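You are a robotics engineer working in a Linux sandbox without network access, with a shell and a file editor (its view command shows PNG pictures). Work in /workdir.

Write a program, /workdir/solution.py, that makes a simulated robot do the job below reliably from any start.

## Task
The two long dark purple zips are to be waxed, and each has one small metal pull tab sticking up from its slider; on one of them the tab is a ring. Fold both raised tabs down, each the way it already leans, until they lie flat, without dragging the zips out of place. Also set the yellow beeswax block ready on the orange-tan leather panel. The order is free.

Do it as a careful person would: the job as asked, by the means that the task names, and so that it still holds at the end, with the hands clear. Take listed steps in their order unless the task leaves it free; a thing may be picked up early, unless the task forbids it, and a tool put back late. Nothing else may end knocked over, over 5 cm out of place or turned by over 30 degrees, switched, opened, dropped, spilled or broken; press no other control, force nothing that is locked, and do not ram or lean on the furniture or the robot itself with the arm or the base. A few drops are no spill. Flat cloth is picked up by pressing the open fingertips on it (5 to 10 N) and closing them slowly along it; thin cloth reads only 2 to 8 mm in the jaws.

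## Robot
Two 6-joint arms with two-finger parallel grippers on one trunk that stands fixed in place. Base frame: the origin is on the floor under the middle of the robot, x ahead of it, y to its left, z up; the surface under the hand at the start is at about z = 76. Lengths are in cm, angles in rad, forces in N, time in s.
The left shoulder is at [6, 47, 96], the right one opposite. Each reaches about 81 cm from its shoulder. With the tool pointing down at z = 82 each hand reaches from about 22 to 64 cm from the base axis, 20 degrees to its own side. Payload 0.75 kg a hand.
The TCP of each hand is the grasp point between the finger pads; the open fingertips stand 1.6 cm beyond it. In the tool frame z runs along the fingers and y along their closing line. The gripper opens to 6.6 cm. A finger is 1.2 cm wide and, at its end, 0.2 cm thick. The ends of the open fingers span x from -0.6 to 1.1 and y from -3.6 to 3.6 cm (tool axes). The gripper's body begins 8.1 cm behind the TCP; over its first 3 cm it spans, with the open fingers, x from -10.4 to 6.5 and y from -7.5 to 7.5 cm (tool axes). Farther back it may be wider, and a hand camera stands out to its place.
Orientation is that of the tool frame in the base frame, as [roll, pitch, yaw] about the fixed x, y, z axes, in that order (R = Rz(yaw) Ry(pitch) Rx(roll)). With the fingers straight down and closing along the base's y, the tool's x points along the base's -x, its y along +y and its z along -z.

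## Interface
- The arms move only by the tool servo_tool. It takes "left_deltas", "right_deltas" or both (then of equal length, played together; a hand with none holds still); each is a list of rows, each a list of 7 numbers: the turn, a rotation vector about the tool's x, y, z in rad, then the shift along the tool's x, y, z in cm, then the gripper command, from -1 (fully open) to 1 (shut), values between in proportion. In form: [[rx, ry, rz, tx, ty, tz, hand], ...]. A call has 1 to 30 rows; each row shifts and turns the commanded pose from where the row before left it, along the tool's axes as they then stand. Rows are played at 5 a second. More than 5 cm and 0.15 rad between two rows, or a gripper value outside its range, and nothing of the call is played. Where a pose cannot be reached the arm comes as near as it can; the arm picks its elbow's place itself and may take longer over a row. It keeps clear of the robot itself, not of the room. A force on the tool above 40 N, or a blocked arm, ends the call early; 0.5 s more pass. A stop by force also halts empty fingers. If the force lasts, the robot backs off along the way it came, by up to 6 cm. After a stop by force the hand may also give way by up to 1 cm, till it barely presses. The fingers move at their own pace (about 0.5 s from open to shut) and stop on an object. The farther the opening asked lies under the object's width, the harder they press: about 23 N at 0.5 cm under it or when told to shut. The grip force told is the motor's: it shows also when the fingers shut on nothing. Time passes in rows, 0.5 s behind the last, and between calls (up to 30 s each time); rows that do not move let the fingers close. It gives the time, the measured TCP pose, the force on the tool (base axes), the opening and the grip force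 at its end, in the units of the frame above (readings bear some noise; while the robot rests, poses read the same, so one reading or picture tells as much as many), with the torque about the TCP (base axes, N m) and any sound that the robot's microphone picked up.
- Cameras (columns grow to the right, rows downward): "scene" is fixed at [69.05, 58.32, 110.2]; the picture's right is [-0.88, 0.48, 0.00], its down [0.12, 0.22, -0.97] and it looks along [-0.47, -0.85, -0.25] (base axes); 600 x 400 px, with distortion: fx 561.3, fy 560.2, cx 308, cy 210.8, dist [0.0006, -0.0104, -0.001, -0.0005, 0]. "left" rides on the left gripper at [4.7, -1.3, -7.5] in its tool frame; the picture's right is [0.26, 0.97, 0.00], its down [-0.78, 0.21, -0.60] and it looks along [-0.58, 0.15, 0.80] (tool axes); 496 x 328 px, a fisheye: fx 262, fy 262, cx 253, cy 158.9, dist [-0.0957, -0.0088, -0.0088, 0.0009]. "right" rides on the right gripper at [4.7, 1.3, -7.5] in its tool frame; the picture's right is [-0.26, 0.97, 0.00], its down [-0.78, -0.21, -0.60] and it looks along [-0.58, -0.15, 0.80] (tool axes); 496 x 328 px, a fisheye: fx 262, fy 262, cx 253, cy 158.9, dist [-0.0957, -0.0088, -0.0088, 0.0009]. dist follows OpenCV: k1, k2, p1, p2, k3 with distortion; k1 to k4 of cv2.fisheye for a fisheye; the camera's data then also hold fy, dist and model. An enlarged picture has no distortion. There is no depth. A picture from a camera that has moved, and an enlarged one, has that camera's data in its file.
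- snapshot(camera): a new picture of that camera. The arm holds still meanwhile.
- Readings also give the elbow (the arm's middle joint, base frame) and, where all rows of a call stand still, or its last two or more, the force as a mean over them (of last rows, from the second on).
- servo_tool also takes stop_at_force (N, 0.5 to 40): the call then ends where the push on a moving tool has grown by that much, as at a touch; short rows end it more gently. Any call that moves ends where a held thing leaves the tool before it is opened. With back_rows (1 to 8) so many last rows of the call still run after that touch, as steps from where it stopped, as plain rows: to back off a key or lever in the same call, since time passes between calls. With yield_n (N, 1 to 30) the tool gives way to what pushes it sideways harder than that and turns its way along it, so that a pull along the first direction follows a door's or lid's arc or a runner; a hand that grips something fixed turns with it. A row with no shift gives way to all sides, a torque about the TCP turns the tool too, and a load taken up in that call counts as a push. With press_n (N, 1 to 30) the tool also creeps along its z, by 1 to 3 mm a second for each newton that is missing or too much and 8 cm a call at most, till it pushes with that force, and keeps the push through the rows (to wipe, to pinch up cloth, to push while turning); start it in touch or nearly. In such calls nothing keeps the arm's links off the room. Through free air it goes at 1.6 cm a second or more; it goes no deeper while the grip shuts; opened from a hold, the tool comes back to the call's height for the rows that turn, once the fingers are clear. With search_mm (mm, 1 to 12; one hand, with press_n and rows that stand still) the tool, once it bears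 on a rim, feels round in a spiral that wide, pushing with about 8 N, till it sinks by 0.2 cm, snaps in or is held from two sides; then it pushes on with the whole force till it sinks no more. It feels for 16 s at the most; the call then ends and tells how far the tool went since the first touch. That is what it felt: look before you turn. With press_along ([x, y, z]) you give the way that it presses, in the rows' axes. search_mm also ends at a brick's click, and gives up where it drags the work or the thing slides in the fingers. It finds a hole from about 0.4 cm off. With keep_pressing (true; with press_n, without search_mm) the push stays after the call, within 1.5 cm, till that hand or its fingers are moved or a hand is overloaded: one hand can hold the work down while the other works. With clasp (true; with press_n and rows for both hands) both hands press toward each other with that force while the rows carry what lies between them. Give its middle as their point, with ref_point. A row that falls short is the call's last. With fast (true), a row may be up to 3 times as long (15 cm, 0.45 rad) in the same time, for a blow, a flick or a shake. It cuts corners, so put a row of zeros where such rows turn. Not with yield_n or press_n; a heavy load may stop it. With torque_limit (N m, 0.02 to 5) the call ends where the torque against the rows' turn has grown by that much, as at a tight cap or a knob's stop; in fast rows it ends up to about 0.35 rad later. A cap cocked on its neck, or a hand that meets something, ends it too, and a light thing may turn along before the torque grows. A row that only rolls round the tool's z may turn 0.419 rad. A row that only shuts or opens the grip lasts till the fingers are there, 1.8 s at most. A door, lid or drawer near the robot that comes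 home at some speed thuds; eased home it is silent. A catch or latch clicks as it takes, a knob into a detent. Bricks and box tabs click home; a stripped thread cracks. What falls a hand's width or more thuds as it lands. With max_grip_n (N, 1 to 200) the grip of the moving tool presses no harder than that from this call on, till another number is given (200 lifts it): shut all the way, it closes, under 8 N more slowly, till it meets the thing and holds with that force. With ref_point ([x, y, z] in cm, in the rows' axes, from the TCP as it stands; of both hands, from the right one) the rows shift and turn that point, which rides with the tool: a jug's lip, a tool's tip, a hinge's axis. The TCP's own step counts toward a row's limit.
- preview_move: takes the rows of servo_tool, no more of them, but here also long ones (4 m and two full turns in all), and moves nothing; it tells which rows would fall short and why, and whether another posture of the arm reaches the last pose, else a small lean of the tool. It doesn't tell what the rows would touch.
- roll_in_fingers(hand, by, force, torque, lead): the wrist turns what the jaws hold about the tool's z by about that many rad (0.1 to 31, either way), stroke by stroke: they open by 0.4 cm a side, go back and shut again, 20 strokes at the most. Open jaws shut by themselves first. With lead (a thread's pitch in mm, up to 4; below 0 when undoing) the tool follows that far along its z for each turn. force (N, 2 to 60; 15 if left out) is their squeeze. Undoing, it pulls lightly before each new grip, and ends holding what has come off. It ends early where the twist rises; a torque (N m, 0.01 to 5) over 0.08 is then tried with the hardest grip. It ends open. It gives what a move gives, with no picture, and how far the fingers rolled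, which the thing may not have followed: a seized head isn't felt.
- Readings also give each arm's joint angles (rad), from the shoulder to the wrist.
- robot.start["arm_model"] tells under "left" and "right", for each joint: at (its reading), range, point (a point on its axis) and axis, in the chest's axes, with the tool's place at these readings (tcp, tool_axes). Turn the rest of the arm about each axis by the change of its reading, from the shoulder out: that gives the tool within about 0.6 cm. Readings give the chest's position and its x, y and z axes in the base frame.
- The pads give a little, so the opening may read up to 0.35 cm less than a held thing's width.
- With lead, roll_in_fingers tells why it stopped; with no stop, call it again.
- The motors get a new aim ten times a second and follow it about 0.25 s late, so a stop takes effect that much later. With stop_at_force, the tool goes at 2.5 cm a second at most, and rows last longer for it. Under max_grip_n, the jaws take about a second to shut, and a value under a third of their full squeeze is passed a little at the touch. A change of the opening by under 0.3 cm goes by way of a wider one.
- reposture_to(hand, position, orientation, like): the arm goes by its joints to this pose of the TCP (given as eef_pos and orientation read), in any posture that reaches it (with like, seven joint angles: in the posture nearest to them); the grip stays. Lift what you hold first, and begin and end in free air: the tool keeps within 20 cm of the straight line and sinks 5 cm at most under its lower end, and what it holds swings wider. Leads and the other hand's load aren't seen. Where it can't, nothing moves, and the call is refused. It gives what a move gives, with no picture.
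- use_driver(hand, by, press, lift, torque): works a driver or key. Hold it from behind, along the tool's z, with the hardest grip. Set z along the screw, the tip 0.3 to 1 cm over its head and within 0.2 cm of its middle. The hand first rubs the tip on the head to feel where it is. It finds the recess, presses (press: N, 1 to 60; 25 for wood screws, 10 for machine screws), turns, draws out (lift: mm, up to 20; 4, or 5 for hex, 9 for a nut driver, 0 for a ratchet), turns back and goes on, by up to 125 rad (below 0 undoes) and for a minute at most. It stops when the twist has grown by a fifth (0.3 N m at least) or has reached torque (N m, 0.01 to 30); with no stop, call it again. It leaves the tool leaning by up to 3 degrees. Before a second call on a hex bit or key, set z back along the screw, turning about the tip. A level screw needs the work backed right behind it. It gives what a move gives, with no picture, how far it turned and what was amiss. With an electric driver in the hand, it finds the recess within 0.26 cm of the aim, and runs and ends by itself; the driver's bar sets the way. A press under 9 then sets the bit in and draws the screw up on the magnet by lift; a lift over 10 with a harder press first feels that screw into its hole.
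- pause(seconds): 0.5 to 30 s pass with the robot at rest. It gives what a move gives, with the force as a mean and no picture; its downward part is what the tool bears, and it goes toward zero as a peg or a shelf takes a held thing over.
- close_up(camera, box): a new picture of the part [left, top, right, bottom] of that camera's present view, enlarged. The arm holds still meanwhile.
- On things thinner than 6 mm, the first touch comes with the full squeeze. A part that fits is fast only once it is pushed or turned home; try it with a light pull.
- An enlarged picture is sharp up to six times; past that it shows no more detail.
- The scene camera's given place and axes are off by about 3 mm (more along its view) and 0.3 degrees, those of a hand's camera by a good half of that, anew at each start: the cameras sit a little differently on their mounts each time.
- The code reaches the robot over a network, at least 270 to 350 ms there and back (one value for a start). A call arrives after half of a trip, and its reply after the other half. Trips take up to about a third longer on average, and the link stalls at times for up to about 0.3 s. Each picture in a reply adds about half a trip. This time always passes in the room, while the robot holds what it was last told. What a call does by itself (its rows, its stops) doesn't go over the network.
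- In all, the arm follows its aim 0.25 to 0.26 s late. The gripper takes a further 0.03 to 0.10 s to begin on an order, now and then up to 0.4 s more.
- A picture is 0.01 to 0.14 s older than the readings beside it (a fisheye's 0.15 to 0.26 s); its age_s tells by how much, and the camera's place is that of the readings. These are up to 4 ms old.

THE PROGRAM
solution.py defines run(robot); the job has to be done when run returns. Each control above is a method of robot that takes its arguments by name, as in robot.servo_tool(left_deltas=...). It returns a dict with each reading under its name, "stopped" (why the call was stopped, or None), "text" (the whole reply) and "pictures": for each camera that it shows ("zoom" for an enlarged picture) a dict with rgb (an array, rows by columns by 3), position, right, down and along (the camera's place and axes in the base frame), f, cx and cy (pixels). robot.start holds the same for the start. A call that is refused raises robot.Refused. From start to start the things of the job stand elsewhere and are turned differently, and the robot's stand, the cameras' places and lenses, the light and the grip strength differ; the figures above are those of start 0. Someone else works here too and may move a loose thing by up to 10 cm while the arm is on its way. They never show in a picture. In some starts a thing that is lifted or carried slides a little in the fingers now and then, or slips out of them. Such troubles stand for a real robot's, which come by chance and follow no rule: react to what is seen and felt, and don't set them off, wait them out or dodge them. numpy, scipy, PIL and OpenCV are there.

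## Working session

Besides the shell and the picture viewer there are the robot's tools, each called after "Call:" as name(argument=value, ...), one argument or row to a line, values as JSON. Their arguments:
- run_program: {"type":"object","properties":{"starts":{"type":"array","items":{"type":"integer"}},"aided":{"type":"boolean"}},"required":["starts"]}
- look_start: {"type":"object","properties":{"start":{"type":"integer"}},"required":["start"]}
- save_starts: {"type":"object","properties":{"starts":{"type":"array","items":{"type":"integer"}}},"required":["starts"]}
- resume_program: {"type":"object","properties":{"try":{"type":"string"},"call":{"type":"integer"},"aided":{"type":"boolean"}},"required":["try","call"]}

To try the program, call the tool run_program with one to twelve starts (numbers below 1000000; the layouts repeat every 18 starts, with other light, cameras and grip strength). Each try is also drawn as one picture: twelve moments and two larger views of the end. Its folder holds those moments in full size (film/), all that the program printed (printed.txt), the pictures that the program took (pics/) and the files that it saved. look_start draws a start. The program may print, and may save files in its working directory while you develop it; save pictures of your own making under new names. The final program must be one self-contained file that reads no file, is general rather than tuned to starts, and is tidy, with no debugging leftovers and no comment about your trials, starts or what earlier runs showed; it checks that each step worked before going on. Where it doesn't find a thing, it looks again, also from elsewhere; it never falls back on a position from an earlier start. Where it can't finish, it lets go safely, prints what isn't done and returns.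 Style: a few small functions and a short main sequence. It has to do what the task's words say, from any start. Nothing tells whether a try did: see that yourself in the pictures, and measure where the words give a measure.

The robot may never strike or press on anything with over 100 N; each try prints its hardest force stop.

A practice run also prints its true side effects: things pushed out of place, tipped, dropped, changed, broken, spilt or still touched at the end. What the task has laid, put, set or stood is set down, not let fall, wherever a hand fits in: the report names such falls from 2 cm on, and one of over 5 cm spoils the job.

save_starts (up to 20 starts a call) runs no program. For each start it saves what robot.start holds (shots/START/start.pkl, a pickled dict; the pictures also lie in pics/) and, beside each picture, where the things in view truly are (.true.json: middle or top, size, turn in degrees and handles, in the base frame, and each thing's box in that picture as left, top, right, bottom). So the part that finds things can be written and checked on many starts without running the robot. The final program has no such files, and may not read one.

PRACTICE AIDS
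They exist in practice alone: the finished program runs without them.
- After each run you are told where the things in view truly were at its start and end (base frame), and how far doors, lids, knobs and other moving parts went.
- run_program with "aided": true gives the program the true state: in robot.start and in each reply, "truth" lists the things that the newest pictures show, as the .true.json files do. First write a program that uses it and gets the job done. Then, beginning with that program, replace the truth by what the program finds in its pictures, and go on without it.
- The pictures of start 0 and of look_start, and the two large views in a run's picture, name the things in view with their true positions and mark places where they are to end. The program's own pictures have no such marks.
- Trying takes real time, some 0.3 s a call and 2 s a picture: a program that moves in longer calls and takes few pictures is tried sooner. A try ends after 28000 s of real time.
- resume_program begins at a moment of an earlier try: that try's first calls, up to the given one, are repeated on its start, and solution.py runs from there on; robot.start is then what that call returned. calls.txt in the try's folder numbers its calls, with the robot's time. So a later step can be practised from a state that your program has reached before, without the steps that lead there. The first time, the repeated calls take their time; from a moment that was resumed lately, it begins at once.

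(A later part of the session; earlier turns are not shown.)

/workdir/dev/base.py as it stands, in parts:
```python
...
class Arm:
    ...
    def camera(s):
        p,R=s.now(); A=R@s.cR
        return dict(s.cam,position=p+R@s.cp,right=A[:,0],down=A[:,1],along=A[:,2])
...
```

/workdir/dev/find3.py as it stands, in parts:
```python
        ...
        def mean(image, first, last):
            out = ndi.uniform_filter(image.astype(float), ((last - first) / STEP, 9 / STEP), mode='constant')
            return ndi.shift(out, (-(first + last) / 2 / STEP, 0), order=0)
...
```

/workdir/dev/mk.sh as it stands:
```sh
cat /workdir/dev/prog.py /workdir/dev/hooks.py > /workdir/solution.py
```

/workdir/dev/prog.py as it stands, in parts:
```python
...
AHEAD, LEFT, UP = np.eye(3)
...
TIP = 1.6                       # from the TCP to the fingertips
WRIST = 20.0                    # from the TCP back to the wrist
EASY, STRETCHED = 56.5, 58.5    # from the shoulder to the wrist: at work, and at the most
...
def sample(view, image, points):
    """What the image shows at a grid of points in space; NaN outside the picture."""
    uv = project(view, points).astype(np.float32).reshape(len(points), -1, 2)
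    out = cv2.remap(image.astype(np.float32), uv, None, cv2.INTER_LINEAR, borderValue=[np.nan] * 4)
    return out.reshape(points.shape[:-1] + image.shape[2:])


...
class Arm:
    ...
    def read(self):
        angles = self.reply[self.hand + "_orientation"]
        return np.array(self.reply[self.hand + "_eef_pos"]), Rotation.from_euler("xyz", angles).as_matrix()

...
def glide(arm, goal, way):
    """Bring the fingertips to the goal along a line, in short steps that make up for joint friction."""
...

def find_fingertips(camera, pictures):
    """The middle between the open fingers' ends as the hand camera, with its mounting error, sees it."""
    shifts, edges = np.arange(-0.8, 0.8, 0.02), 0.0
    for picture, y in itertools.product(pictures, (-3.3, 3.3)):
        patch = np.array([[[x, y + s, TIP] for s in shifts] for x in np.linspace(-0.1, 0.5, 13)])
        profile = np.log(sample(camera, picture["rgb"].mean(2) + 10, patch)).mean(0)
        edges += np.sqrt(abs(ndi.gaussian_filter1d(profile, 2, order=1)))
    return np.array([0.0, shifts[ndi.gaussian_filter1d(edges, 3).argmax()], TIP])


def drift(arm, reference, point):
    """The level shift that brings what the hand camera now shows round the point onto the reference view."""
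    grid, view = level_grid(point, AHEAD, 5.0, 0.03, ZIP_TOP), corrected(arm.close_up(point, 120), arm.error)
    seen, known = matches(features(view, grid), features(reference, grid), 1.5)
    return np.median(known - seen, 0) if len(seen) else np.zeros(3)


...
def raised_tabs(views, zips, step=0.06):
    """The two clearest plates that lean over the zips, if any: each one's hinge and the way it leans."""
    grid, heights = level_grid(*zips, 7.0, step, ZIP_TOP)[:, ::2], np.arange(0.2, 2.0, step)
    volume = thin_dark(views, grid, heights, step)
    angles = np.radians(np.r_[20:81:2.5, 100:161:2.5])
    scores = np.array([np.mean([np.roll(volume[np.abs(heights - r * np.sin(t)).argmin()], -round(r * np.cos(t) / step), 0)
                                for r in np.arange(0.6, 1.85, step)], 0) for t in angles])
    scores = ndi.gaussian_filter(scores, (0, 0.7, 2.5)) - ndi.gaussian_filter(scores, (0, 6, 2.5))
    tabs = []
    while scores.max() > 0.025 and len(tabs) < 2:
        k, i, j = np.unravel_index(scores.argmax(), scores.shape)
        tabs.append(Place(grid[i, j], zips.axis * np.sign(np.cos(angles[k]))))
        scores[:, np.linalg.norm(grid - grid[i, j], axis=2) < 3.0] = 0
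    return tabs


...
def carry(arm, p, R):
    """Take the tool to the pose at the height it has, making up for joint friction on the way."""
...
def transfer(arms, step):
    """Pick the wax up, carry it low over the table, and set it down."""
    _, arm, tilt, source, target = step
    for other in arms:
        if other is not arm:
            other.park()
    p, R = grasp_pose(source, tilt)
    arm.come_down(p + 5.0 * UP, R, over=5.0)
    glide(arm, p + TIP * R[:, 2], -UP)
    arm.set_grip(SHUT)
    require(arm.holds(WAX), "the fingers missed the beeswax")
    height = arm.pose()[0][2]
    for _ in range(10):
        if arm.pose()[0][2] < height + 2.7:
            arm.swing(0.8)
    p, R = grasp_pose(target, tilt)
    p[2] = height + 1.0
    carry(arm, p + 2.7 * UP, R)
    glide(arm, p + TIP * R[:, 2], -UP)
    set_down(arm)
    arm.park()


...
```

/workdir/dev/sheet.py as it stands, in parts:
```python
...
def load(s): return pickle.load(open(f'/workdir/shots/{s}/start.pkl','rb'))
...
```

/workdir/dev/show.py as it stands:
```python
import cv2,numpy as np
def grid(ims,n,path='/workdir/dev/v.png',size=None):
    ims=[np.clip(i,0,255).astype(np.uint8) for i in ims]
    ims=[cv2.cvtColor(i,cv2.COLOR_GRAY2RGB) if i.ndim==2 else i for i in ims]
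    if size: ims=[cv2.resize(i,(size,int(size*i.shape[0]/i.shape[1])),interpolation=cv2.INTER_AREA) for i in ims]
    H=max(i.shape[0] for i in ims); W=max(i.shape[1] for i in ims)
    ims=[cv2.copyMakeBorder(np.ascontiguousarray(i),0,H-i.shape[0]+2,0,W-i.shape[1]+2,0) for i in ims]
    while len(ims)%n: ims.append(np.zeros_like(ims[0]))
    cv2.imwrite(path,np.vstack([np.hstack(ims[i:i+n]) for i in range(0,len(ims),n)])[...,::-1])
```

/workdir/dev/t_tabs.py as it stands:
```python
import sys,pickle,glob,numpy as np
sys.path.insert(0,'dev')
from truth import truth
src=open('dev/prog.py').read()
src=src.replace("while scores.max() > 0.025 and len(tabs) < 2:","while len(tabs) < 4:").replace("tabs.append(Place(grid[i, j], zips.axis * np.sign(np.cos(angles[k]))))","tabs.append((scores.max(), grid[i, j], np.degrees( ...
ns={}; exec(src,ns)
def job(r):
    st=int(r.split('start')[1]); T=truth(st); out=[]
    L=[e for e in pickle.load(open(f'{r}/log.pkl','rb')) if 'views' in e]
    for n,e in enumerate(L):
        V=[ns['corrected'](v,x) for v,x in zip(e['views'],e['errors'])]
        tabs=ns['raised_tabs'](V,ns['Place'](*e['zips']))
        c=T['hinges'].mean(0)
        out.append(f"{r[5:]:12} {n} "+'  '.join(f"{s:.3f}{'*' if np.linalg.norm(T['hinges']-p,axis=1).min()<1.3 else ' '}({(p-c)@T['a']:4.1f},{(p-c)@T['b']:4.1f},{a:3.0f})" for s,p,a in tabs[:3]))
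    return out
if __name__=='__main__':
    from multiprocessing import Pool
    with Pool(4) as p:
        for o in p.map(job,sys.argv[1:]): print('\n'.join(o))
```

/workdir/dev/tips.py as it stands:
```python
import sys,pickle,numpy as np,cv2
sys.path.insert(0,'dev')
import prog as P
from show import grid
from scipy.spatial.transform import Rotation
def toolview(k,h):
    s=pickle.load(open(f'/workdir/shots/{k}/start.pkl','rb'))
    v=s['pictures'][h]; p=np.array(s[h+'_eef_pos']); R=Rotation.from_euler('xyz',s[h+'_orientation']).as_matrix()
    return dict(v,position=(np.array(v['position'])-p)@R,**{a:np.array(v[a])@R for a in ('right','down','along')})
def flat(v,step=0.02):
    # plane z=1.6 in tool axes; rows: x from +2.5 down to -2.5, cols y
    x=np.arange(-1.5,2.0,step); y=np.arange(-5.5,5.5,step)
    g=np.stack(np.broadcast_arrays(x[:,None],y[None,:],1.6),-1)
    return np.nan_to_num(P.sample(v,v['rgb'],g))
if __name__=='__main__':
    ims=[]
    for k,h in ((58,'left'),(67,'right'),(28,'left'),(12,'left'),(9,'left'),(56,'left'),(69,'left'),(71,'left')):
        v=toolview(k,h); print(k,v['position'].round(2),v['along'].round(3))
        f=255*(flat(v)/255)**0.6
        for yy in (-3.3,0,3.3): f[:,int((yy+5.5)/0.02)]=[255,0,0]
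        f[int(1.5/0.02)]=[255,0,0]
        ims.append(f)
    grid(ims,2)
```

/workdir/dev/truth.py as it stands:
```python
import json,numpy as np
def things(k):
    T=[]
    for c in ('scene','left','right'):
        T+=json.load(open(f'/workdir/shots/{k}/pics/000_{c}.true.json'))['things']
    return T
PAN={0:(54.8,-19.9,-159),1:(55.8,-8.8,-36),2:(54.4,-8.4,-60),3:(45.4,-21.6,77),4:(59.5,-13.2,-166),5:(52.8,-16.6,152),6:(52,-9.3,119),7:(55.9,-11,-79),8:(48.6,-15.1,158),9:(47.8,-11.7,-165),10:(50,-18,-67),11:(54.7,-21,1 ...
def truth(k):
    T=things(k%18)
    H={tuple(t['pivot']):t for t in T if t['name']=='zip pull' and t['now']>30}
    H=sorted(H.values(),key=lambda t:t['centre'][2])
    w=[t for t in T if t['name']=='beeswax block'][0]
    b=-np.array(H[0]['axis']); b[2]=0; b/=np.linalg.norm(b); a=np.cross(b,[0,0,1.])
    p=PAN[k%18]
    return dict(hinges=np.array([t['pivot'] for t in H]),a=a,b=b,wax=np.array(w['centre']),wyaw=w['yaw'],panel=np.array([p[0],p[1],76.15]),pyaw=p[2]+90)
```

View /workdir/dev/v.png

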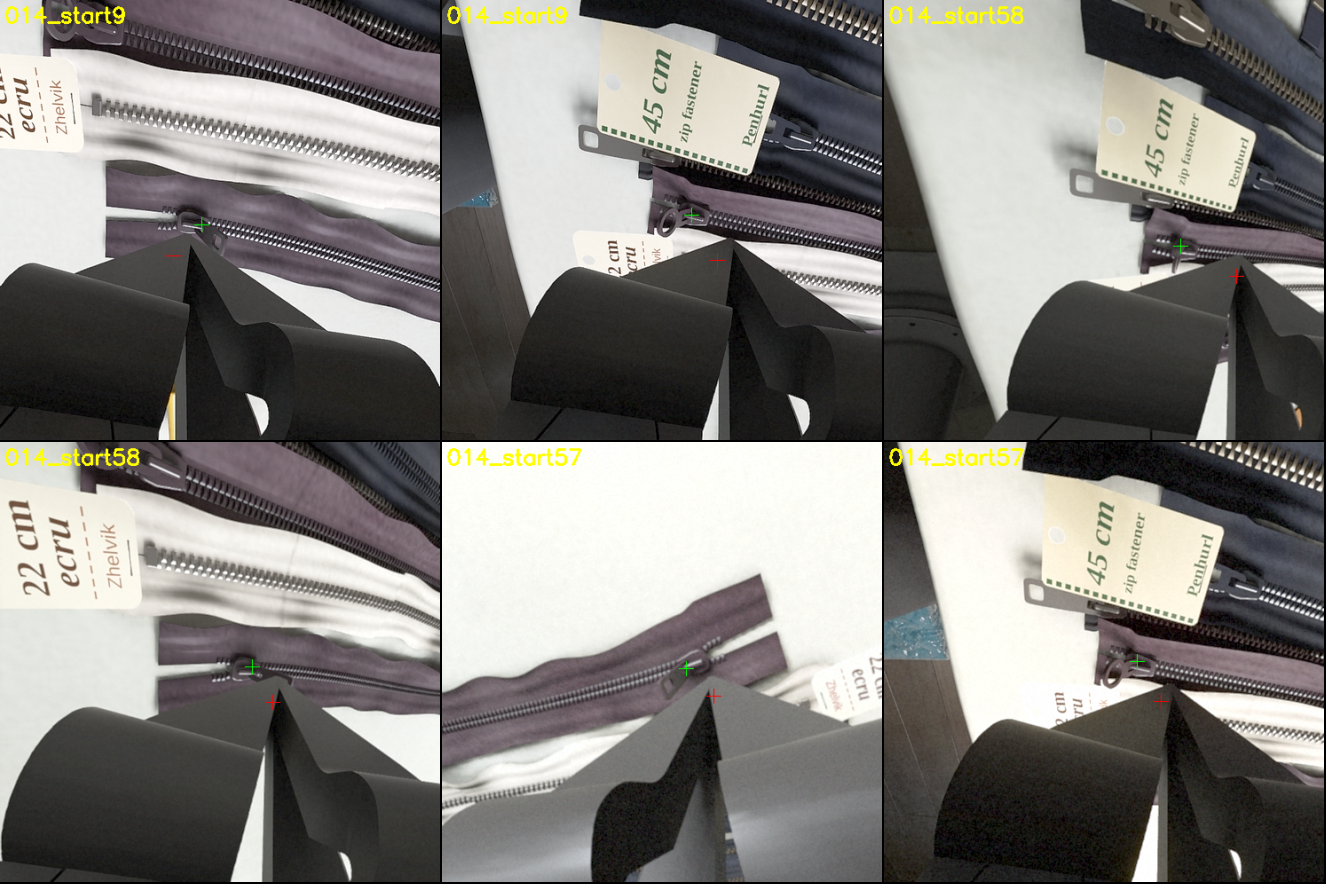

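```bash
cd /workdir; cat > dev/t_tips.py <<'E'
import pickle,sys,numpy as np,cv2
sys.path.insert(0,'dev')
import prog as P
from scipy import ndimage as ndi
from show import grid
from tips import flat
ims=[]
for r in sys.argv[1:]:
    for e in [e for e in pickle.load(open(f'runs/{r}/log.pkl','rb')) if 'camera' in e][:2]:
        cam=e['camera']; shifts=np.arange(-0.8,0.8,0.02); res=[]
        for y in (-3.3,3.3):
            patch=np.array([[[x,y+s,1.6] for s in shifts] for x in np.linspace(-0.1,0.5,13)])
            g=[abs(ndi.gaussian_filter1d(np.log(P.sample(cam,p.mean(2)+10,patch)).mean(0),2,order=1)) for p in e['pictures']]
            res.append((shifts[np.sqrt(g).sum(0).argmax()],[round(float(shifts[a.argmax()]),2) for a in g]))
        print(r,'L' if cam['position'][1]<0 else 'R',e['tips'][1].round(2),'%.2f'%np.mean([a for a,_ in res]),[(round(float(a),2),b) for a,b in res])
        f=255*(flat(dict(cam,rgb=np.mean(e['pictures'],0)))/255)**0.6
        for yy,(a,_) in zip((-3.3,3.3),res): f[::3,int((yy+a+5.5)/0.02)]=[255,0,0]
        ims.append(f)
grid(ims,2)
E
python dev/t_tips.py 014_start{9,58,57,67}
```

```text
014_start9 R 0.28 0.11 [(-0.06, [-0.06, 0.0, -0.06, -0.06]), (0.28, [0.3, 0.28, 0.24, 0.3])]
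014_start9 L -0.26 -0.10 [(0.06, [0.08, 0.04, 0.34, 0.04]), (-0.26, [-0.26, -0.26, -0.64, -0.24])]
014_start58 R -0.16 -0.15 [(-0.18, [-0.18, -0.18, -0.18, -0.18]), (-0.12, [-0.12, -0.12, 0.68, -0.12])]
014_start58 L -0.3 -0.28 [(-0.26, [-0.26, -0.3, 0.44, -0.24]), (-0.3, [-0.32, -0.32, -0.32, -0.3])]
014_start57 R 0.14 0.26 [(0.12, [0.12, 0.12, 0.12, 0.12]), (0.4, [0.4, 0.4, 0.36, 0.4])]
014_start57 L -0.38 -0.26 [(-0.14, [-0.1, 0.22, 0.18, -0.16]), (-0.38, [-0.38, -0.36, -0.74, -0.38])]
014_start67 R -0.18 -0.19 [(-0.2, [-0.2, -0.2, -0.02, -0.2]), (-0.18, [-0.16, -0.18, -0.22, -0.18])]
014_start67 L -0.22 -0.22 [(-0.22, [-0.18, -0.24, 0.6, -0.24]), (-0.22, [-0.24, -0.22, -0.44, -0.2])]
```

View /workdir/dev/v.png

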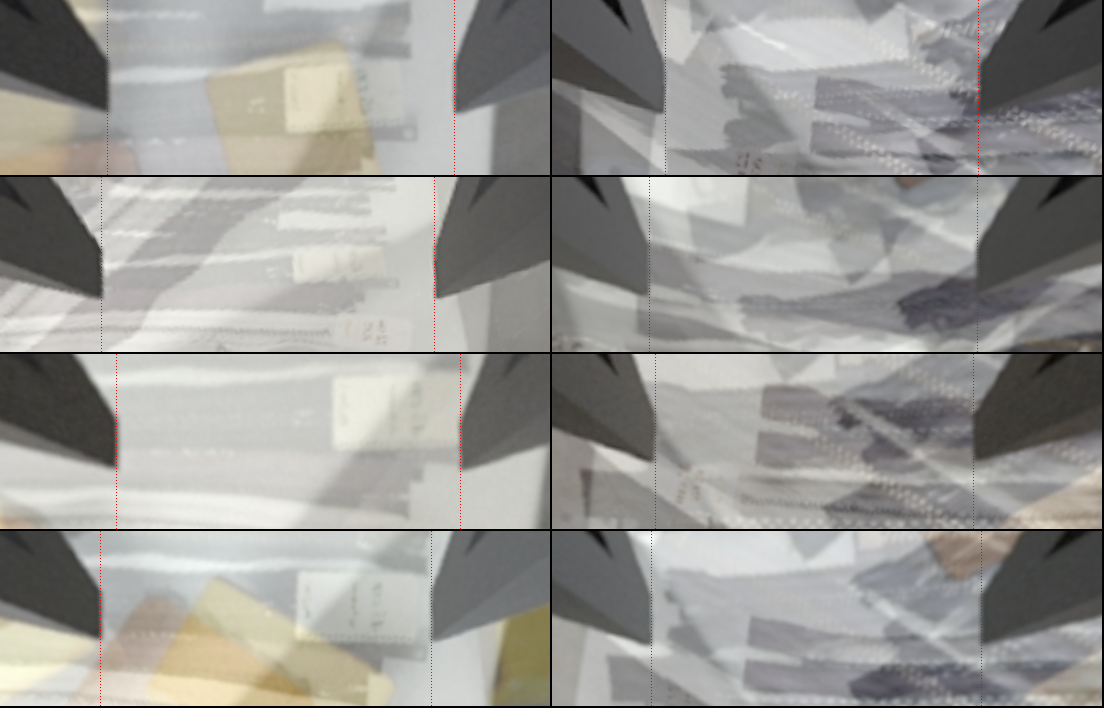

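```bash
cd /workdir; python - <<'E'
s=open('dev/prog.py').read()
def rep(a,b):
    global s
    assert s.count(a)==1,a
    s=s.replace(a,b)
i=s.index('def find_fingertips'); j=s.index('def drift')
s=s[:i]+'''def find_fingertips(camera, pictures):
    """The point between the open fingers' ends in tool axes, measured since the camera's mounting is inexact."""
    grey, shifts, ends = np.mean([p["rgb"].mean(2) for p in pictures], 0), np.arange(-0.8, 0.8, 0.02), []
    for y in (-JAWS / 2, JAWS / 2):
        patch = np.array([[[x, y + s, TIP] for s in shifts] for x in np.linspace(-0.1, 0.5, 13)])
        slope = ndi.gaussian_filter1d(np.log(sample(camera, grey + 10, patch)).mean(0), 2, order=1)
        ends.append(y + shifts[np.argmin(slope * y)])
    ray = np.array([0.0, np.mean(ends), TIP]) - camera["position"]
    return camera["position"] + ray * np.clip(JAWS / np.ptp(ends), 0.95, 1.05)


'''+s[j:]
rep('''WRIST = 20.0  ''','''JAWS = 6.6                      # between the open fingertips
WRIST = 20.0  ''')
rep('''    tabs = []
    while scores.max()''','''    scores[:, abs((grid - zips.centre) @ zips.axis) > 5.0] = 0
    tabs = []
    while scores.max()''')
rep('''    carry(arm, p + 2.7 * UP, R)
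    glide(arm, p + TIP * R[:, 2], -UP)''','''    carry(arm, p + 2.7 * UP, R)
    glide(arm, p + R @ arm.fingertips, -UP)''')
rep("scores.max() > 0.025","scores.max() > 0.023")
open('dev/prog.py','w').write(s)
E
sh dev/mk.sh; sed -i 's/scores.max() > 0.025/scores.max() > 0.023/' dev/t_tabs.py; python dev/t_tabs.py runs/01[1-4]_* | awk '{ if ($2==0) {t=substr($0,0); print "first", $0} else print "later", $0}' > /tmp/o.txt; grep later /tmp/o.txt | sort -k4 -r | head -4;  python - <<'E'
import re
L=[re.findall(r'(0\.\d+)([* ])\(',l) for l in open('/tmp/o.txt') if l.startswith('first')]
print(min(float(l[1][0]) for l in L), max(float(l[2][0]) for l in L), all(l[0][1]=='*' and l[1][1]=='*' for l in L))
E
```

```text
later 012_start43  1 0.013*(-3.0, 3.2,155)  0.009 (-0.5, 5.0, 60)  0.006 ( 0.7,-1.8,160)
later 013_start56  1 0.013*(-2.8, 3.0,155)  0.009 (-0.1, 4.6, 80)  0.007 (-3.8, 7.7,158)
later 012_start24  1 0.012*(-3.0, 3.1,155)  0.009 (-0.6, 5.1, 55)  0.005*( 2.0,-2.1,160)
later 011_start1   1 0.012*(-2.7, 3.3,155)  0.010 (-0.3, 5.1, 55)  0.006 ( 1.2,-1.6,160)
0.036 0.012 True
```

Call:
run_program(
  starts=[9,58,20,26,31,41,46,49],
  aided=true,
)

```text
start 9: the program ran to its end; ended at 324 s after 211 calls; force stops 0; side effects: none; picture: runs/015_start9/film.png
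truly, at the start (base frame, cm): zip pull middle [36.9, 0.9, 77.2], turned to 60.0 degrees (shut 0.0, open 165.0); zip pull middle [32.0, 6.3, 77.3], turned to 60.0 degrees (shut 0.0, open 165.0); beeswax block middle [38.8, -9.7, 77.0], turned -80.0 degrees; stiff leather panel middle [47.8, -11.7, 76.1], turned -165.0 degrees; zip tape middle [38.0, 12.6, 76.2], turned to -0.4 degrees (shut 0.0, open 100.0); zip tape middle [39.2, 15.5, 76.1], turned to -0.0 degrees (shut 0.0, open 100.0); zip tape middle [40.9, 9.0, 76.2], turned to -0.5 degrees (shut 0.0, open 100.0); zip pull middle [35.0, 9.8, 76.5], turned to -0.0 degrees (shut 0.0, open 165.0); open-end jacket zip middle [44.1, 12.1, 76.3], turned -90.0 degrees; zip slider middle [35.9, 9.7, 76.2], slid to 0.0 (shut 0.0, open 38.2); zip tape middle [38.8, 17.5, 76.1], turned to -0.4 degrees (shut 0.0, open 100.0); sewing needle middle [39.6, 23.9, 78.7], turned 56.0 degrees; zip tape middle [39.0, 7.7, 76.1], turned to 0.1 degrees (shut 0.0, open 100.0); zip tape middle [34.4, 9.8, 76.3], turned to 0.4 degrees (shut 0.0, open 100.0); sewing needle middle [38.9, 22.9, 77.9], turned 57.0 degrees; sewing needle middle [39.4, 23.4, 78.1], turned 56.0 degrees
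truly, at the end (base frame, cm): zip pull middle [37.4, 0.8, 76.5], turned to -0.0 degrees (shut 0.0, open 165.0); zip pull middle [31.5, 6.4, 76.5], turned to -0.0 degrees (shut 0.0, open 165.0); beeswax block middle [47.6, -11.8, 77.3], turned -71.0 degrees; stiff leather panel middle [47.8, -11.7, 76.1], turned -165.0 degrees; thread cone middle [35.3, 42.3, 80.8], turned 105.0 degrees; linen thread roll middle [35.4, 34.5, 77.9], turned -92.0 degrees; linen thread roll middle [35.3, 28.8, 77.7], turned -102.0 degrees; printed needle cork middle [34.5, 23.9, 77.5], turned 64.0 degrees; thread end middle [33.5, 27.3, 76.0]; sewing needle middle [39.2, 24.8, 78.5], turned 57.0 degrees; thread cone middle [43.0, 42.0, 80.8], turned -93.0 degrees; sewing needle middle [39.6, 23.9, 78.7], turned 56.0 degrees; clear cone sleeve middle [43.0, 42.0, 80.1], turned -93.0 degrees; sewing needle middle [39.5, 24.2, 78.0], turned 56.0 degrees; sewing needle middle [39.4, 23.4, 78.1], turned 56.0 degrees; sewing needle middle [38.9, 22.9, 77.9], turned 57.0 degrees
truly, parts that move: zip pull turns from 0 (shut) to 165 (open) degrees: 60 at the start, -0.1 to 60 on the way, -0.1 at the end; zip pull turns from 0 (shut) to 165 (open) degrees: 60 at the start, 16.6 to 60 on the way, 16.6 at the end; zip tape turns from 0 (shut) to 100 (open) degrees: -0.4 at the start, -0.4 to -0.3 on the way, -0.3 at the end; zip tape turns from 0 (shut) to 100 (open) degrees: -0 at the start, -0 to -0 on the way, -0 at the end; zip tape turns from 0 (shut) to 100 (open) degrees: -0.5 at the start, -0.5 to -0.5 on the way, -0.5 at the end; zip pull turns from 0 (shut) to 165 (open) degrees: -0 at the start, -0 to -0 on the way, -0 at the end; zip slider slides from 0 (shut) to 382 (open) mm: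 0 at the start, 0 to 0 on the way, 0 at the end; zip tape turns from 0 (shut) to 100 (open) degrees: -0.4 at the start, -0.4 to -0.4 on the way, -0.4 at the end
raised_tabs  [(36.49,1.04,-6) (32.56,6.49,174)]
drift  [0.09 0.01 0.  ]
drift  [ 0.   -0.02  0.  ]
raised_tabs  []
Done: folding the two tabs flat.
Done: setting the beeswax on the panel.

start 58: the program ran to its end; ended at 340 s after 211 calls; force stops 0; side effects: none; picture: runs/015_start58/film.png
truly, at the start (base frame, cm): zip pull middle [58.5, 6.4, 77.2], turned to 60.0 degrees (shut 0.0, open 165.0); zip pull middle [58.9, 13.7, 77.3], turned to 60.0 degrees (shut 0.0, open 165.0); beeswax block middle [43.8, -1.9, 77.0], turned -99.0 degrees; stiff leather panel middle [59.5, -13.2, 76.1], turned -166.0 degrees; stiff leather panel middle [38.5, -12.4, 76.1], turned -139.0 degrees; felt dauber middle [37.1, -25.1, 78.7], turned -135.0 degrees; stiff leather panel middle [49.9, -23.7, 76.1], turned -130.0 degrees; nail brush middle [46.3, -34.3, 77.7], turned -45.0 degrees; zip pull middle [58.8, 16.6, 76.5], turned to -0.0 degrees (shut 0.0, open 165.0); zip tape middle [58.4, 10.9, 76.4], turned to 0.0 degrees (shut 0.0, open 100.0); zip slider middle [59.4, 13.2, 76.2], slid to -0.0 (shut 0.0, open 36.4); zip tape middle [57.8, 7.0, 76.2], turned to 0.0 degrees (shut 0.0, open 100.0); zip slider middle [58.1, 6.9, 76.2], slid to 0.0 (shut 0.0, open 31.2); zip tape middle [60.5, 12.4, 76.3], turned to -0.0 degrees (shut 0.0, open 100.0); zip tape middle [61.1, 14.0, 76.1], turned to -0.0 degrees (shut 0.0, open 100.0); zip pull middle [62.8, 19.7, 76.7], turned to -0.0 degrees (shut 0.0, open 165.0)
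truly, at the end (base frame, cm): zip pull middle [58.9, 6.0, 76.5], turned to -0.0 degrees (shut 0.0, open 165.0); zip pull middle [58.7, 14.0, 76.5], turned to -0.0 degrees (shut 0.0, open 165.0); beeswax block middle [59.7, -13.5, 77.3], turned -105.0 degrees; stiff leather panel middle [59.5, -13.2, 76.1], turned -166.0 degrees; felt dauber middle [37.1, -25.1, 78.7], turned -135.0 degrees; nail brush middle [46.3, -34.3, 77.7], turned -45.0 degrees; stiff leather panel middle [49.9, -23.7, 76.1], turned -130.0 degrees; stiff leather panel middle [38.5, -12.4, 76.1], turned -139.0 degrees; empty bobbin middle [60.1, -31.8, 76.6], turned -55.0 degrees; empty bobbin middle [63.6, -28.3, 76.6], turned -95.0 degrees; zip pull middle [58.8, 16.6, 76.5], turned to -0.0 degrees (shut 0.0, open 165.0)
truly, parts that move: zip pull turns from 0 (shut) to 165 (open) degrees: 60 at the start, -0 to 60 on the way, -0 at the end; zip pull turns from 0 (shut) to 165 (open) degrees: 60 at the start, -0 to 60 on the way, -0 at the end; zip pull turns from 0 (shut) to 165 (open) degrees: -0 at the start, -0 to -0 on the way, -0 at the end; zip tape turns from 0 (shut) to 100 (open) degrees: 0 at the start, 0 to 0.4 on the way, 0 at the end; zip slider slides from 0 (shut) to 364 (open) mm: -0 at the start, -0 to 0.4 on the way, 0.4 at the end; zip tape turns from 0 (shut) to 100 (open) degrees: 0 at the start, -0.1 to 0 on the way, 0 at the end; zip slider slides from 0 (shut) to 312 (open) mm: 0 at the start, 0 to 0.5 on the way, 0.5 at the end; zip tape turns from 0 (shut) to 100 (open) degrees: -0 at the start, -0 to 0.3 on the way, -0 at the end
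raised_tabs  [(59.24,13.07,133) (58.21,6.44,-47)]
drift  [-0.04  0.07  0.  ]
drift  [ 0.12 -0.03  0.  ]
raised_tabs  []
Done: folding the two tabs flat.
Done: setting the beeswax on the panel.

start 20: the program ran to its end; ended at 258 s after 156 calls; force stops 0; side effects: none; picture: runs/015_start20/film.png
truly, at the start (base frame, cm): zip pull middle [58.5, 6.4, 77.2], turned to 60.0 degrees (shut 0.0, open 165.0); zip pull middle [58.9, 13.7, 77.3], turned to 60.0 degrees (shut 0.0, open 165.0); beeswax block middle [43.4, 0.6, 77.0], turned 106.0 degrees; stiff leather panel middle [54.4, -8.4, 76.1], turned -60.0 degrees; stiff leather panel middle [38.5, -12.4, 76.1], turned -139.0 degrees; felt dauber middle [37.1, -25.1, 78.7], turned -135.0 degrees; zip pull middle [58.8, 16.6, 76.5], turned to -0.0 degrees (shut 0.0, open 165.0); stiff leather panel middle [49.9, -23.7, 76.1], turned -130.0 degrees; zip tape middle [58.4, 10.9, 76.4], turned to 0.0 degrees (shut 0.0, open 100.0); zip slider middle [59.4, 13.2, 76.2], slid to -0.0 (shut 0.0, open 36.4); zip tape middle [57.8, 7.0, 76.2], turned to 0.0 degrees (shut 0.0, open 100.0); zip tape middle [60.5, 12.4, 76.3], turned to -0.0 degrees (shut 0.0, open 100.0); zip slider middle [58.1, 6.9, 76.2], slid to 0.0 (shut 0.0, open 31.2); zip tape middle [61.1, 14.0, 76.1], turned to -0.0 degrees (shut 0.0, open 100.0); zip pull middle [62.8, 19.7, 76.7], turned to -0.0 degrees (shut 0.0, open 165.0); zip tape middle [63.1, 14.5, 76.3], turned to 0.4 degrees (shut 0.0, open 100.0)
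truly, at the end (base frame, cm): zip pull middle [59.1, 5.8, 76.5], turned to -0.0 degrees (shut 0.0, open 165.0); zip pull middle [58.6, 14.0, 76.5], turned to -0.0 degrees (shut 0.0, open 165.0); beeswax block middle [51.7, -0.6, 77.0], turned 101.0 degrees; stiff leather panel middle [54.4, -8.4, 76.1], turned -60.0 degrees; felt dauber middle [37.1, -25.1, 78.7], turned -135.0 degrees; nail brush middle [46.3, -34.3, 77.7], turned -45.0 degrees; stiff leather panel middle [49.9, -23.7, 76.1], turned -130.0 degrees; stiff leather panel middle [38.5, -12.4, 76.1], turned -139.0 degrees; empty bobbin middle [60.1, -31.8, 76.6], turned -55.0 degrees; zip pull middle [58.8, 16.6, 76.5], turned to -0.0 degrees (shut 0.0, open 165.0)
truly, parts that move: zip pull turns from 0 (shut) to 165 (open) degrees: 60 at the start, -0 to 60 on the way, -0 at the end; zip pull turns from 0 (shut) to 165 (open) degrees: 60 at the start, -0 to 60 on the way, -0 at the end; zip pull turns from 0 (shut) to 165 (open) degrees: -0 at the start, -0 to -0 on the way, -0 at the end; zip tape turns from 0 (shut) to 100 (open) degrees: 0 at the start, 0 to 0.3 on the way, 0 at the end; zip slider slides from 0 (shut) to 364 (open) mm: -0 at the start, -0 to 0.3 on the way, 0.3 at the end; zip tape turns from 0 (shut) to 100 (open) degrees: 0 at the start, -0.3 to 0 on the way, -0 at the end; zip tape turns from 0 (shut) to 100 (open) degrees: -0 at the start, -0 to 0.2 on the way, 0.2 at the end; zip slider slides from 0 (shut) to 312 (open) mm: 0 at the start, 0 to 3.2 on the way, 3.2 at the end
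raised_tabs  [(59.34,13.64,134) (58.24,6.86,-46)]
drift  [0.01 0.11 0.  ]
drift  [ 0.01 -0.06  0.  ]
raised_tabs  []
Done: folding the two tabs flat.
Looking again: the beeswax or the panel is out of reach.
Looking again: the beeswax or the panel is out of reach.
Looking again: the beeswax or the panel is out of reach.
Looking again: the beeswax or the panel is out of reach.
Looking again: the beeswax or the panel is out of reach.
Looking again: the beeswax or the panel is out of reach.
Looking again: the beeswax or the panel is out of reach.
Looking again: the beeswax or the panel is out of reach.
NOT done: setting the beeswax on the panel (it was not seen to lie there).

start 26: the program ran to its end; ended at 328 s after 210 calls; force stops 0; side effects: none; picture: runs/015_start26/film.png
truly, at the start (base frame, cm): zip pull middle [36.9, 0.9, 77.2], turned to 60.0 degrees (shut 0.0, open 165.0); zip pull middle [32.0, 6.3, 77.3], turned to 60.0 degrees (shut 0.0, open 165.0); beeswax block middle [39.4, -14.4, 77.0], turned -148.0 degrees; stiff leather panel middle [48.6, -15.1, 76.1], turned 158.0 degrees; stiff leather panel middle [36.0, -26.5, 76.1], turned -94.0 degrees; felt dauber middle [44.0, -36.5, 78.7], turned -90.0 degrees; stiff leather panel middle [52.0, -26.5, 76.1], turned -85.0 degrees; zip slider middle [36.2, 0.9, 76.2], slid to 0.0 (shut 0.0, open 31.2); zip tape middle [35.9, 0.8, 76.2], turned to 0.0 degrees (shut 0.0, open 100.0); zip tape middle [41.9, 0.6, 76.1], turned to 0.0 degrees (shut 0.0, open 100.0); zip pull middle [30.5, 13.3, 76.7], turned to -0.0 degrees (shut 0.0, open 165.0); zip pull middle [31.2, 17.9, 76.5], turned to -0.0 degrees (shut 0.0, open 165.0); zip slider middle [31.8, 13.2, 76.4], slid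 to 0.0 (shut 0.0, open 31.7); zip tape middle [32.1, 13.3, 76.4], turned to 0.9 degrees (shut 0.0, open 100.0); printed needle cork middle [34.5, 23.9, 77.5], turned 64.0 degrees; zip slider middle [32.0, 17.8, 76.2], slid to 0.0 (shut 0.0, open 44.4)
truly, at the end (base frame, cm): zip pull middle [37.4, 0.9, 76.5], turned to -0.0 degrees (shut 0.0, open 165.0); zip pull middle [31.5, 6.4, 76.5], turned to -0.0 degrees (shut 0.0, open 165.0); beeswax block middle [48.4, -15.5, 77.3], turned -114.0 degrees; stiff leather panel middle [48.6, -15.1, 76.1], turned 158.0 degrees; linen thread roll middle [35.3, 28.8, 77.7], turned -102.0 degrees; printed needle cork middle [34.5, 23.9, 77.5], turned 64.0 degrees; thread end middle [33.5, 27.3, 76.0]; stiff leather panel middle [36.0, -26.5, 76.1], turned -94.0 degrees; felt dauber middle [44.0, -36.5, 78.7], turned -90.0 degrees; plain needle cork middle [41.7, 30.0, 77.4], turned 52.0 degrees; thread end middle [41.4, 30.7, 77.1]; thread end middle [36.7, 25.9, 76.0]; zip pull middle [30.5, 21.0, 76.5], turned to -0.0 degrees (shut 0.0, open 165.0); sewing needle middle [39.3, 24.7, 77.2], turned 57.0 degrees; zip tape middle [30.9, 21.1, 76.2], turned to 0.0 degrees (shut 0.0, open 100.0); zip slider middle [31.7, 21.0, 76.2], slid to 0.0 (shut 0.0, open 27.0)
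truly, parts that move: zip pull turns from 0 (shut) to 165 (open) degrees: 60 at the start, -0.1 to 60 on the way, -0.1 at the end; zip pull turns from 0 (shut) to 165 (open) degrees: 60 at the start, -0 to 60 on the way, -0 at the end; zip slider slides from 0 (shut) to 312 (open) mm: 0 at the start, 0 to 0.4 on the way, 0.4 at the end; zip tape turns from 0 (shut) to 100 (open) degrees: 0 at the start, -0.6 to 0 on the way, 0 at the end; zip tape turns from 0 (shut) to 100 (open) degrees: 0 at the start, 0 to 0.2 on the way, 0 at the end; zip pull turns from 0 (shut) to 165 (open) degrees: -0 at the start, -0 to -0 on the way, -0 at the end; zip pull turns from 0 (shut) to 165 (open) degrees: -0 at the start, -0 to -0 on the way, -0 at the end; zip slider slides from 0 (shut) to 317 (open) mm: 0 at the start, 0 to 0 on the way, 0 at the end
raised_tabs  [(36.35,0.73,-3) (32.41,6.21,177)]
drift  [0. 0. 0.]
drift  [ 0.03 -0.01  0.  ]
raised_tabs  []
Done: folding the two tabs flat.
Done: setting the beeswax on the panel.

start 31: the program ran to its end; ended at 313 s after 206 calls; force stops 0; side effects: none; picture: runs/015_start31/film.png
truly, at the start (base frame, cm): zip pull middle [36.9, -9.1, 77.2], turned to 60.0 degrees (shut 0.0, open 165.0); zip pull middle [32.0, -3.7, 77.3], turned to 60.0 degrees (shut 0.0, open 165.0); beeswax block middle [31.6, -20.4, 77.0], turned -164.0 degrees; stiff leather panel middle [46.8, -20.4, 76.1], turned -124.0 degrees; felt dauber middle [44.0, -46.5, 78.7], turned -90.0 degrees; stiff leather panel middle [52.0, -36.5, 76.1], turned -85.0 degrees; stiff leather panel middle [36.0, -36.5, 76.1], turned -94.0 degrees; nail brush middle [57.0, -46.5, 77.7], turned 0.0 degrees; zip pull middle [30.5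, 3.3, 76.7], turned to -0.0 degrees (shut 0.0, open 165.0); zip tape middle [32.1, 3.3, 76.4], turned to 0.9 degrees (shut 0.0, open 100.0); zip pull middle [30.5, 11.0, 76.5], turned to -0.0 degrees (shut 0.0, open 165.0); zip tape middle [33.1, 7.7, 76.1], turned to 0.3 degrees (shut 0.0, open 100.0); printed needle cork middle [34.5, 13.9, 77.5], turned 64.0 degrees; zip pull middle [29.8, -1.7, 76.5], turned to -0.0 degrees (shut 0.0, open 165.0); zip tape middle [30.9, 11.1, 76.2], turned to 0.0 degrees (shut 0.0, open 100.0); sewing needle middle [39.6, 13.9, 78.7], turned 56.0 degrees
truly, at the end (base frame, cm): zip pull middle [37.6, -9.1, 76.5], turned to -0.0 degrees (shut 0.0, open 165.0); zip pull middle [31.5, -3.6, 76.5], turned to -0.0 degrees (shut 0.0, open 165.0); beeswax block middle [46.8, -20.4, 77.3], turned 147.0 degrees; stiff leather panel middle [46.8, -20.4, 76.1], turned -124.0 degrees; thread cone middle [35.3, 32.3, 80.8], turned 105.0 degrees; thread cone middle [43.0, 32.0, 80.8], turned -93.0 degrees; clear cone sleeve middle [43.0, 32.0, 80.1], turned -93.0 degrees; linen thread roll middle [35.4, 24.6, 77.9], turned -92.0 degrees; stiff leather panel middle [36.0, -36.5, 76.1], turned -94.0 degrees; linen thread roll middle [35.3, 18.8, 77.7], turned -102.0 degrees; thread spool middle [43.2, 24.7, 77.7], turned -96.0 degrees; thread cone middle [50.6, 32.2, 80.8], turned -90.0 degrees; felt dauber middle [44.0, -46.5, 78.7], turned -90.0 degrees; clear cone sleeve middle [50.6, 32.2, 80.1], turned -90.0 degrees; plain needle cork middle [41.7, 20.0, 77.4], turned 52.0 degrees; thread end middle [33.5, 17.3, 76.0]
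truly, parts that move: zip pull turns from 0 (shut) to 165 (open) degrees: 60 at the start, 8.1 to 60 on the way, 8.1 at the end; zip pull turns from 0 (shut) to 165 (open) degrees: 60 at the start, -0 to 60 on the way, -0 at the end; zip pull turns from 0 (shut) to 165 (open) degrees: -0 at the start, -0 to -0 on the way, -0 at the end; zip tape turns from 0 (shut) to 100 (open) degrees: 0.9 at the start, 0.8 to 0.9 on the way, 0.8 at the end; zip pull turns from 0 (shut) to 165 (open) degrees: -0 at the start, -0 to -0 on the way, -0 at the end; zip tape turns from 0 (shut) to 100 (open) degrees: 0.3 at the start, 0.3 to 0.3 on the way, 0.3 at the end; zip pull turns from 0 (shut) to 165 (open) degrees: -0 at the start, -0 to -0 on the way, -0 at the end; zip tape turns from 0 (shut) to 100 (open) degrees: 0 at the start, 0 to 0 on the way, 0 at the end
raised_tabs  [(36.39,-8.90,-6) (32.32,-3.56,174)]
drift  [0.09 0.03 0.  ]
drift  [ 0.  -0.1  0. ]
raised_tabs  []
Done: folding the two tabs flat.
Done: setting the beeswax on the panel.

start 41: the program ran to its end; ended at 322 s after 216 calls; force stops 0; side effects: none; picture: runs/015_start41/film.png
truly, at the start (base frame, cm): zip pull middle [36.9, -4.1, 77.2], turned to 60.0 degrees (shut 0.0, open 165.0); zip pull middle [32.0, 1.3, 77.3], turned to 60.0 degrees (shut 0.0, open 165.0); beeswax block middle [36.7, -17.4, 77.0], turned -36.0 degrees; stiff leather panel middle [52.8, -16.6, 76.1], turned 152.0 degrees; sewing needle middle [39.6, 18.9, 78.7], turned 56.0 degrees; zip pull middle [30.5, 8.3, 76.7], turned to -0.0 degrees (shut 0.0, open 165.0); sewing needle middle [38.9, 17.9, 77.9], turned 57.0 degrees; sewing needle middle [39.4, 18.4, 78.1], turned 56.0 degrees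; sewing needle middle [39.2, 19.8, 78.5], turned 57.0 degrees; zip pull middle [31.2, 12.9, 76.5], turned to -0.0 degrees (shut 0.0, open 165.0); zip tape middle [32.1, 8.3, 76.4], turned to 0.9 degrees (shut 0.0, open 100.0); zip slider middle [31.8, 8.2, 76.4], slid to 0.0 (shut 0.0, open 31.7); printed needle cork middle [34.5, 18.9, 77.5], turned 64.0 degrees; zip slider middle [32.0, 12.8, 76.2], slid to 0.0 (shut 0.0, open 44.4); zip tape middle [33.1, 12.7, 76.1], turned to 0.3 degrees (shut 0.0, open 100.0); sewing needle middle [39.5, 19.2, 78.0], turned 56.0 degrees
truly, at the end (base frame, cm): zip pull middle [37.6, -4.0, 76.5], turned to -0.0 degrees (shut 0.0, open 165.0); zip pull middle [31.5, 1.4, 76.5], turned to -0.0 degrees (shut 0.0, open 165.0); beeswax block middle [52.7, -16.7, 77.3], turned 63.0 degrees; stiff leather panel middle [52.8, -16.6, 76.1], turned 152.0 degrees; linen thread roll middle [35.4, 29.5, 77.9], turned -92.0 degrees; linen thread roll middle [35.3, 23.8, 77.7], turned -102.0 degrees; stiff leather panel middle [36.0, -31.5, 76.1], turned -94.0 degrees; thread spool middle [43.2, 29.7, 77.7], turned -96.0 degrees; thread end middle [33.5, 22.3, 76.0]; sewing needle middle [39.2, 19.8, 78.5], turned 57.0 degrees; printed needle cork middle [34.5, 18.9, 77.5], turned 64.0 degrees; plain needle cork middle [41.7, 25.0, 77.4], turned 52.0 degrees; felt dauber middle [44.0, -41.5, 78.7], turned -90.0 degrees; sewing needle middle [39.6, 18.9, 78.7], turned 56.0 degrees; sewing needle middle [39.4, 20.2, 77.7], turned 57.0 degrees; sewing needle middle [39.5, 19.2, 78.0], turned 56.0 degrees
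truly, parts that move: zip pull turns from 0 (shut) to 165 (open) degrees: 60 at the start, 6.1 to 60 on the way, 6.1 at the end; zip pull turns from 0 (shut) to 165 (open) degrees: 60 at the start, -0 to 60 on the way, -0 at the end; zip pull turns from 0 (shut) to 165 (open) degrees: -0 at the start, -0 to -0 on the way, -0 at the end; zip pull turns from 0 (shut) to 165 (open) degrees: -0 at the start, -0 to -0 on the way, -0 at the end; zip tape turns from 0 (shut) to 100 (open) degrees: 0.9 at the start, 0.8 to 0.9 on the way, 0.8 at the end; zip slider slides from 0 (shut) to 317 (open) mm: 0 at the start, 0 to 0 on the way, 0 at the end; zip slider slides from 0 (shut) to 444 (open) mm: 0 at the start, 0 to 0 on the way, 0 at the end; zip tape turns from 0 (shut) to 100 (open) degrees: 0.3 at the start, 0.3 to 0.3 on the way, 0.3 at the end
raised_tabs  [(36.50,-3.43,-3) (32.57,1.93,177)]
drift  [0.05 0.05 0.  ]
drift  [ 0.06 -0.08  0.  ]
raised_tabs  []
Done: folding the two tabs flat.
Done: setting the beeswax on the panel.

start 46: the program ran to its end; ended at 333 s after 209 calls; force stops 0; side effects: none; picture: runs/015_start46/film.png
truly, at the start (base frame, cm): zip pull middle [36.9, -4.1, 77.2], turned to 60.0 degrees (shut 0.0, open 165.0); zip pull middle [32.0, 1.3, 77.3], turned to 60.0 degrees (shut 0.0, open 165.0); beeswax block middle [32.9, -16.9, 77.0], turned 2.0 degrees; stiff leather panel middle [50.0, -18.0, 76.1], turned -67.0 degrees; sewing needle middle [39.6, 18.9, 78.7], turned 56.0 degrees; sewing needle middle [39.4, 18.4, 78.1], turned 56.0 degrees; sewing needle middle [39.2, 19.8, 78.5], turned 57.0 degrees; sewing needle middle [38.9, 17.9, 77.9], turned 57.0 degrees; sewing needle middle [39.5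, 19.2, 78.0], turned 56.0 degrees; sewing needle middle [39.0, 18.8, 77.4], turned 57.0 degrees; sewing needle middle [39.4, 20.2, 77.7], turned 57.0 degrees; sewing needle middle [39.3, 19.7, 77.2], turned 57.0 degrees; printed needle cork middle [34.5, 18.9, 77.5], turned 64.0 degrees; zip tape middle [38.8, 12.5, 76.1], turned to -0.4 degrees (shut 0.0, open 100.0); chunky zip middle [41.6, 16.2, 76.2], turned -90.0 degrees; zip tape middle [36.2, 16.0, 76.1], turned to -0.0 degrees (shut 0.0, open 100.0)
truly, at the end (base frame, cm): zip pull middle [37.6, -4.1, 76.5], turned to -0.0 degrees (shut 0.0, open 165.0); zip pull middle [31.5, 1.4, 76.5], turned to -0.0 degrees (shut 0.0, open 165.0); beeswax block middle [49.6, -18.1, 77.3], turned 25.0 degrees; stiff leather panel middle [50.0, -18.0, 76.1], turned -67.0 degrees; thread cone middle [35.3, 37.3, 80.8], turned 105.0 degrees; linen thread roll middle [35.4, 29.5, 77.9], turned -92.0 degrees; thread cone middle [43.0, 37.0, 80.8], turned -93.0 degrees; stiff leather panel middle [36.0, -31.5, 76.1], turned -94.0 degrees; clear cone sleeve middle [43.0, 37.0, 80.1], turned -93.0 degrees; linen thread roll middle [35.3, 23.8, 77.7], turned -102.0 degrees; felt dauber middle [44.0, -41.5, 78.7], turned -90.0 degrees; thread spool middle [43.2, 29.7, 77.7], turned -96.0 degrees; thread end middle [33.5, 22.3, 76.0]; printed needle cork middle [34.5, 18.9, 77.5], turned 64.0 degrees; sewing needle middle [39.2, 19.8, 78.5], turned 57.0 degrees; plain needle cork middle [41.7, 25.0, 77.4], turned 52.0 degrees
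truly, parts that move: zip pull turns from 0 (shut) to 165 (open) degrees: 60 at the start, -0.1 to 60 on the way, -0.1 at the end; zip pull turns from 0 (shut) to 165 (open) degrees: 60 at the start, -0 to 60 on the way, -0 at the end; zip tape turns from 0 (shut) to 100 (open) degrees: -0.4 at the start, -0.4 to -0.4 on the way, -0.4 at the end; zip tape turns from 0 (shut) to 100 (open) degrees: -0 at the start, -0 to -0 on the way, -0 at the end; zip tape turns from 0 (shut) to 100 (open) degrees: 0 at the start, 0 to 0.6 on the way, 0 at the end; zip slider slides from 0 (shut) to 312 (open) mm: 0 at the start, 0 to 2.2 on the way, 2.2 at the end; zip tape turns from 0 (shut) to 100 (open) degrees: 0 at the start, -0.6 to 0 on the way, 0 at the end; zip tape turns from 0 (shut) to 100 (open) degrees: -0 at the start, -0 to -0 on the way, -0 at the end
raised_tabs  [(36.51,-3.75,-7) (32.41,1.56,173)]
drift  [0.03 0.1  0.  ]
drift  [-0.01 -0.04  0.  ]
raised_tabs  []
Done: folding the two tabs flat.
Done: setting the beeswax on the panel.

start 49: the program ran to its end; ended at 321 s after 212 calls; force stops 0; side effects: none; picture: runs/015_start49/film.png
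truly, at the start (base frame, cm): zip pull middle [36.9, -9.1, 77.2], turned to 60.0 degrees (shut 0.0, open 165.0); zip pull middle [32.0, -3.7, 77.3], turned to 60.0 degrees (shut 0.0, open 165.0); beeswax block middle [31.6, -20.4, 77.0], turned -164.0 degrees; stiff leather panel middle [46.8, -20.4, 76.1], turned -124.0 degrees; stiff leather panel middle [52.0, -36.5, 76.1], turned -85.0 degrees; stiff leather panel middle [36.0, -36.5, 76.1], turned -94.0 degrees; felt dauber middle [44.0, -46.5, 78.7], turned -90.0 degrees; zip pull middle [30.5, 3.3, 76.7], turned to -0.0 degrees (shut 0.0, open 165.0); zip slider middle [31.8, 3.2, 76.4], slid to 0.0 (shut 0.0, open 31.7); zip tape middle [32.1, 3.3, 76.4], turned to 0.9 degrees (shut 0.0, open 100.0); zip slider middle [32.0, 7.8, 76.2], slid to 0.0 (shut 0.0, open 44.4); zip pull middle [30.5, 11.0, 76.5], turned to -0.0 degrees (shut 0.0, open 165.0); zip tape middle [33.1, 7.7, 76.1], turned to 0.3 degrees (shut 0.0, open 100.0); printed needle cork middle [34.5, 13.9, 77.5], turned 64.0 degrees; zip slider middle [31.7, 11.0, 76.2], slid to 0.0 (shut 0.0, open 27.0); zip tape middle [30.9, 11.1, 76.2], turned to 0.0 degrees (shut 0.0, open 100.0)
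truly, at the end (base frame, cm): zip pull middle [37.5, -9.1, 76.5], turned to -0.0 degrees (shut 0.0, open 165.0); zip pull middle [31.5, -3.6, 76.5], turned to -0.0 degrees (shut 0.0, open 165.0); beeswax block middle [46.1, -20.3, 77.3], turned 148.0 degrees; stiff leather panel middle [46.8, -20.4, 76.1], turned -124.0 degrees; thread cone middle [35.3, 32.3, 80.8], turned 105.0 degrees; thread cone middle [43.0, 32.0, 80.8], turned -93.0 degrees; clear cone sleeve middle [43.0, 32.0, 80.1], turned -93.0 degrees; linen thread roll middle [35.4, 24.6, 77.9], turned -92.0 degrees; stiff leather panel middle [36.0, -36.5, 76.1], turned -94.0 degrees; linen thread roll middle [35.3, 18.8, 77.7], turned -102.0 degrees; thread spool middle [43.2, 24.7, 77.7], turned -96.0 degrees; thread cone middle [50.6, 32.2, 80.8], turned -90.0 degrees; thread end middle [33.5, 17.3, 76.0]; plain needle cork middle [41.7, 20.0, 77.4], turned 52.0 degrees; felt dauber middle [44.0, -46.5, 78.7], turned -90.0 degrees; sewing needle middle [39.2, 14.8, 78.5], turned 57.0 degrees
truly, parts that move: zip pull turns from 0 (shut) to 165 (open) degrees: 60 at the start, -0.1 to 60 on the way, -0.1 at the end; zip pull turns from 0 (shut) to 165 (open) degrees: 60 at the start, -0 to 60 on the way, -0 at the end; zip pull turns from 0 (shut) to 165 (open) degrees: -0 at the start, -0 to -0 on the way, -0 at the end; zip slider slides from 0 (shut) to 317 (open) mm: 0 at the start, 0 to 0 on the way, 0 at the end; zip tape turns from 0 (shut) to 100 (open) degrees: 0.9 at the start, 0.8 to 0.9 on the way, 0.8 at the end; zip slider slides from 0 (shut) to 444 (open) mm: 0 at the start, 0 to 0 on the way, 0 at the end; zip pull turns from 0 (shut) to 165 (open) degrees: -0 at the start, -0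 to -0 on the way, -0 at the end; zip tape turns from 0 (shut) to 100 (open) degrees: 0.3 at the start, 0.3 to 0.3 on the way, 0.3 at the end
raised_tabs  [(36.44,-9.17,-5) (32.50,-3.78,175)]
drift  [ 0.14 -0.03  0.  ]
drift  [ 0.03 -0.12  0.  ]
raised_tabs  []
Done: folding the two tabs flat.
Done: setting the beeswax on the panel.
```

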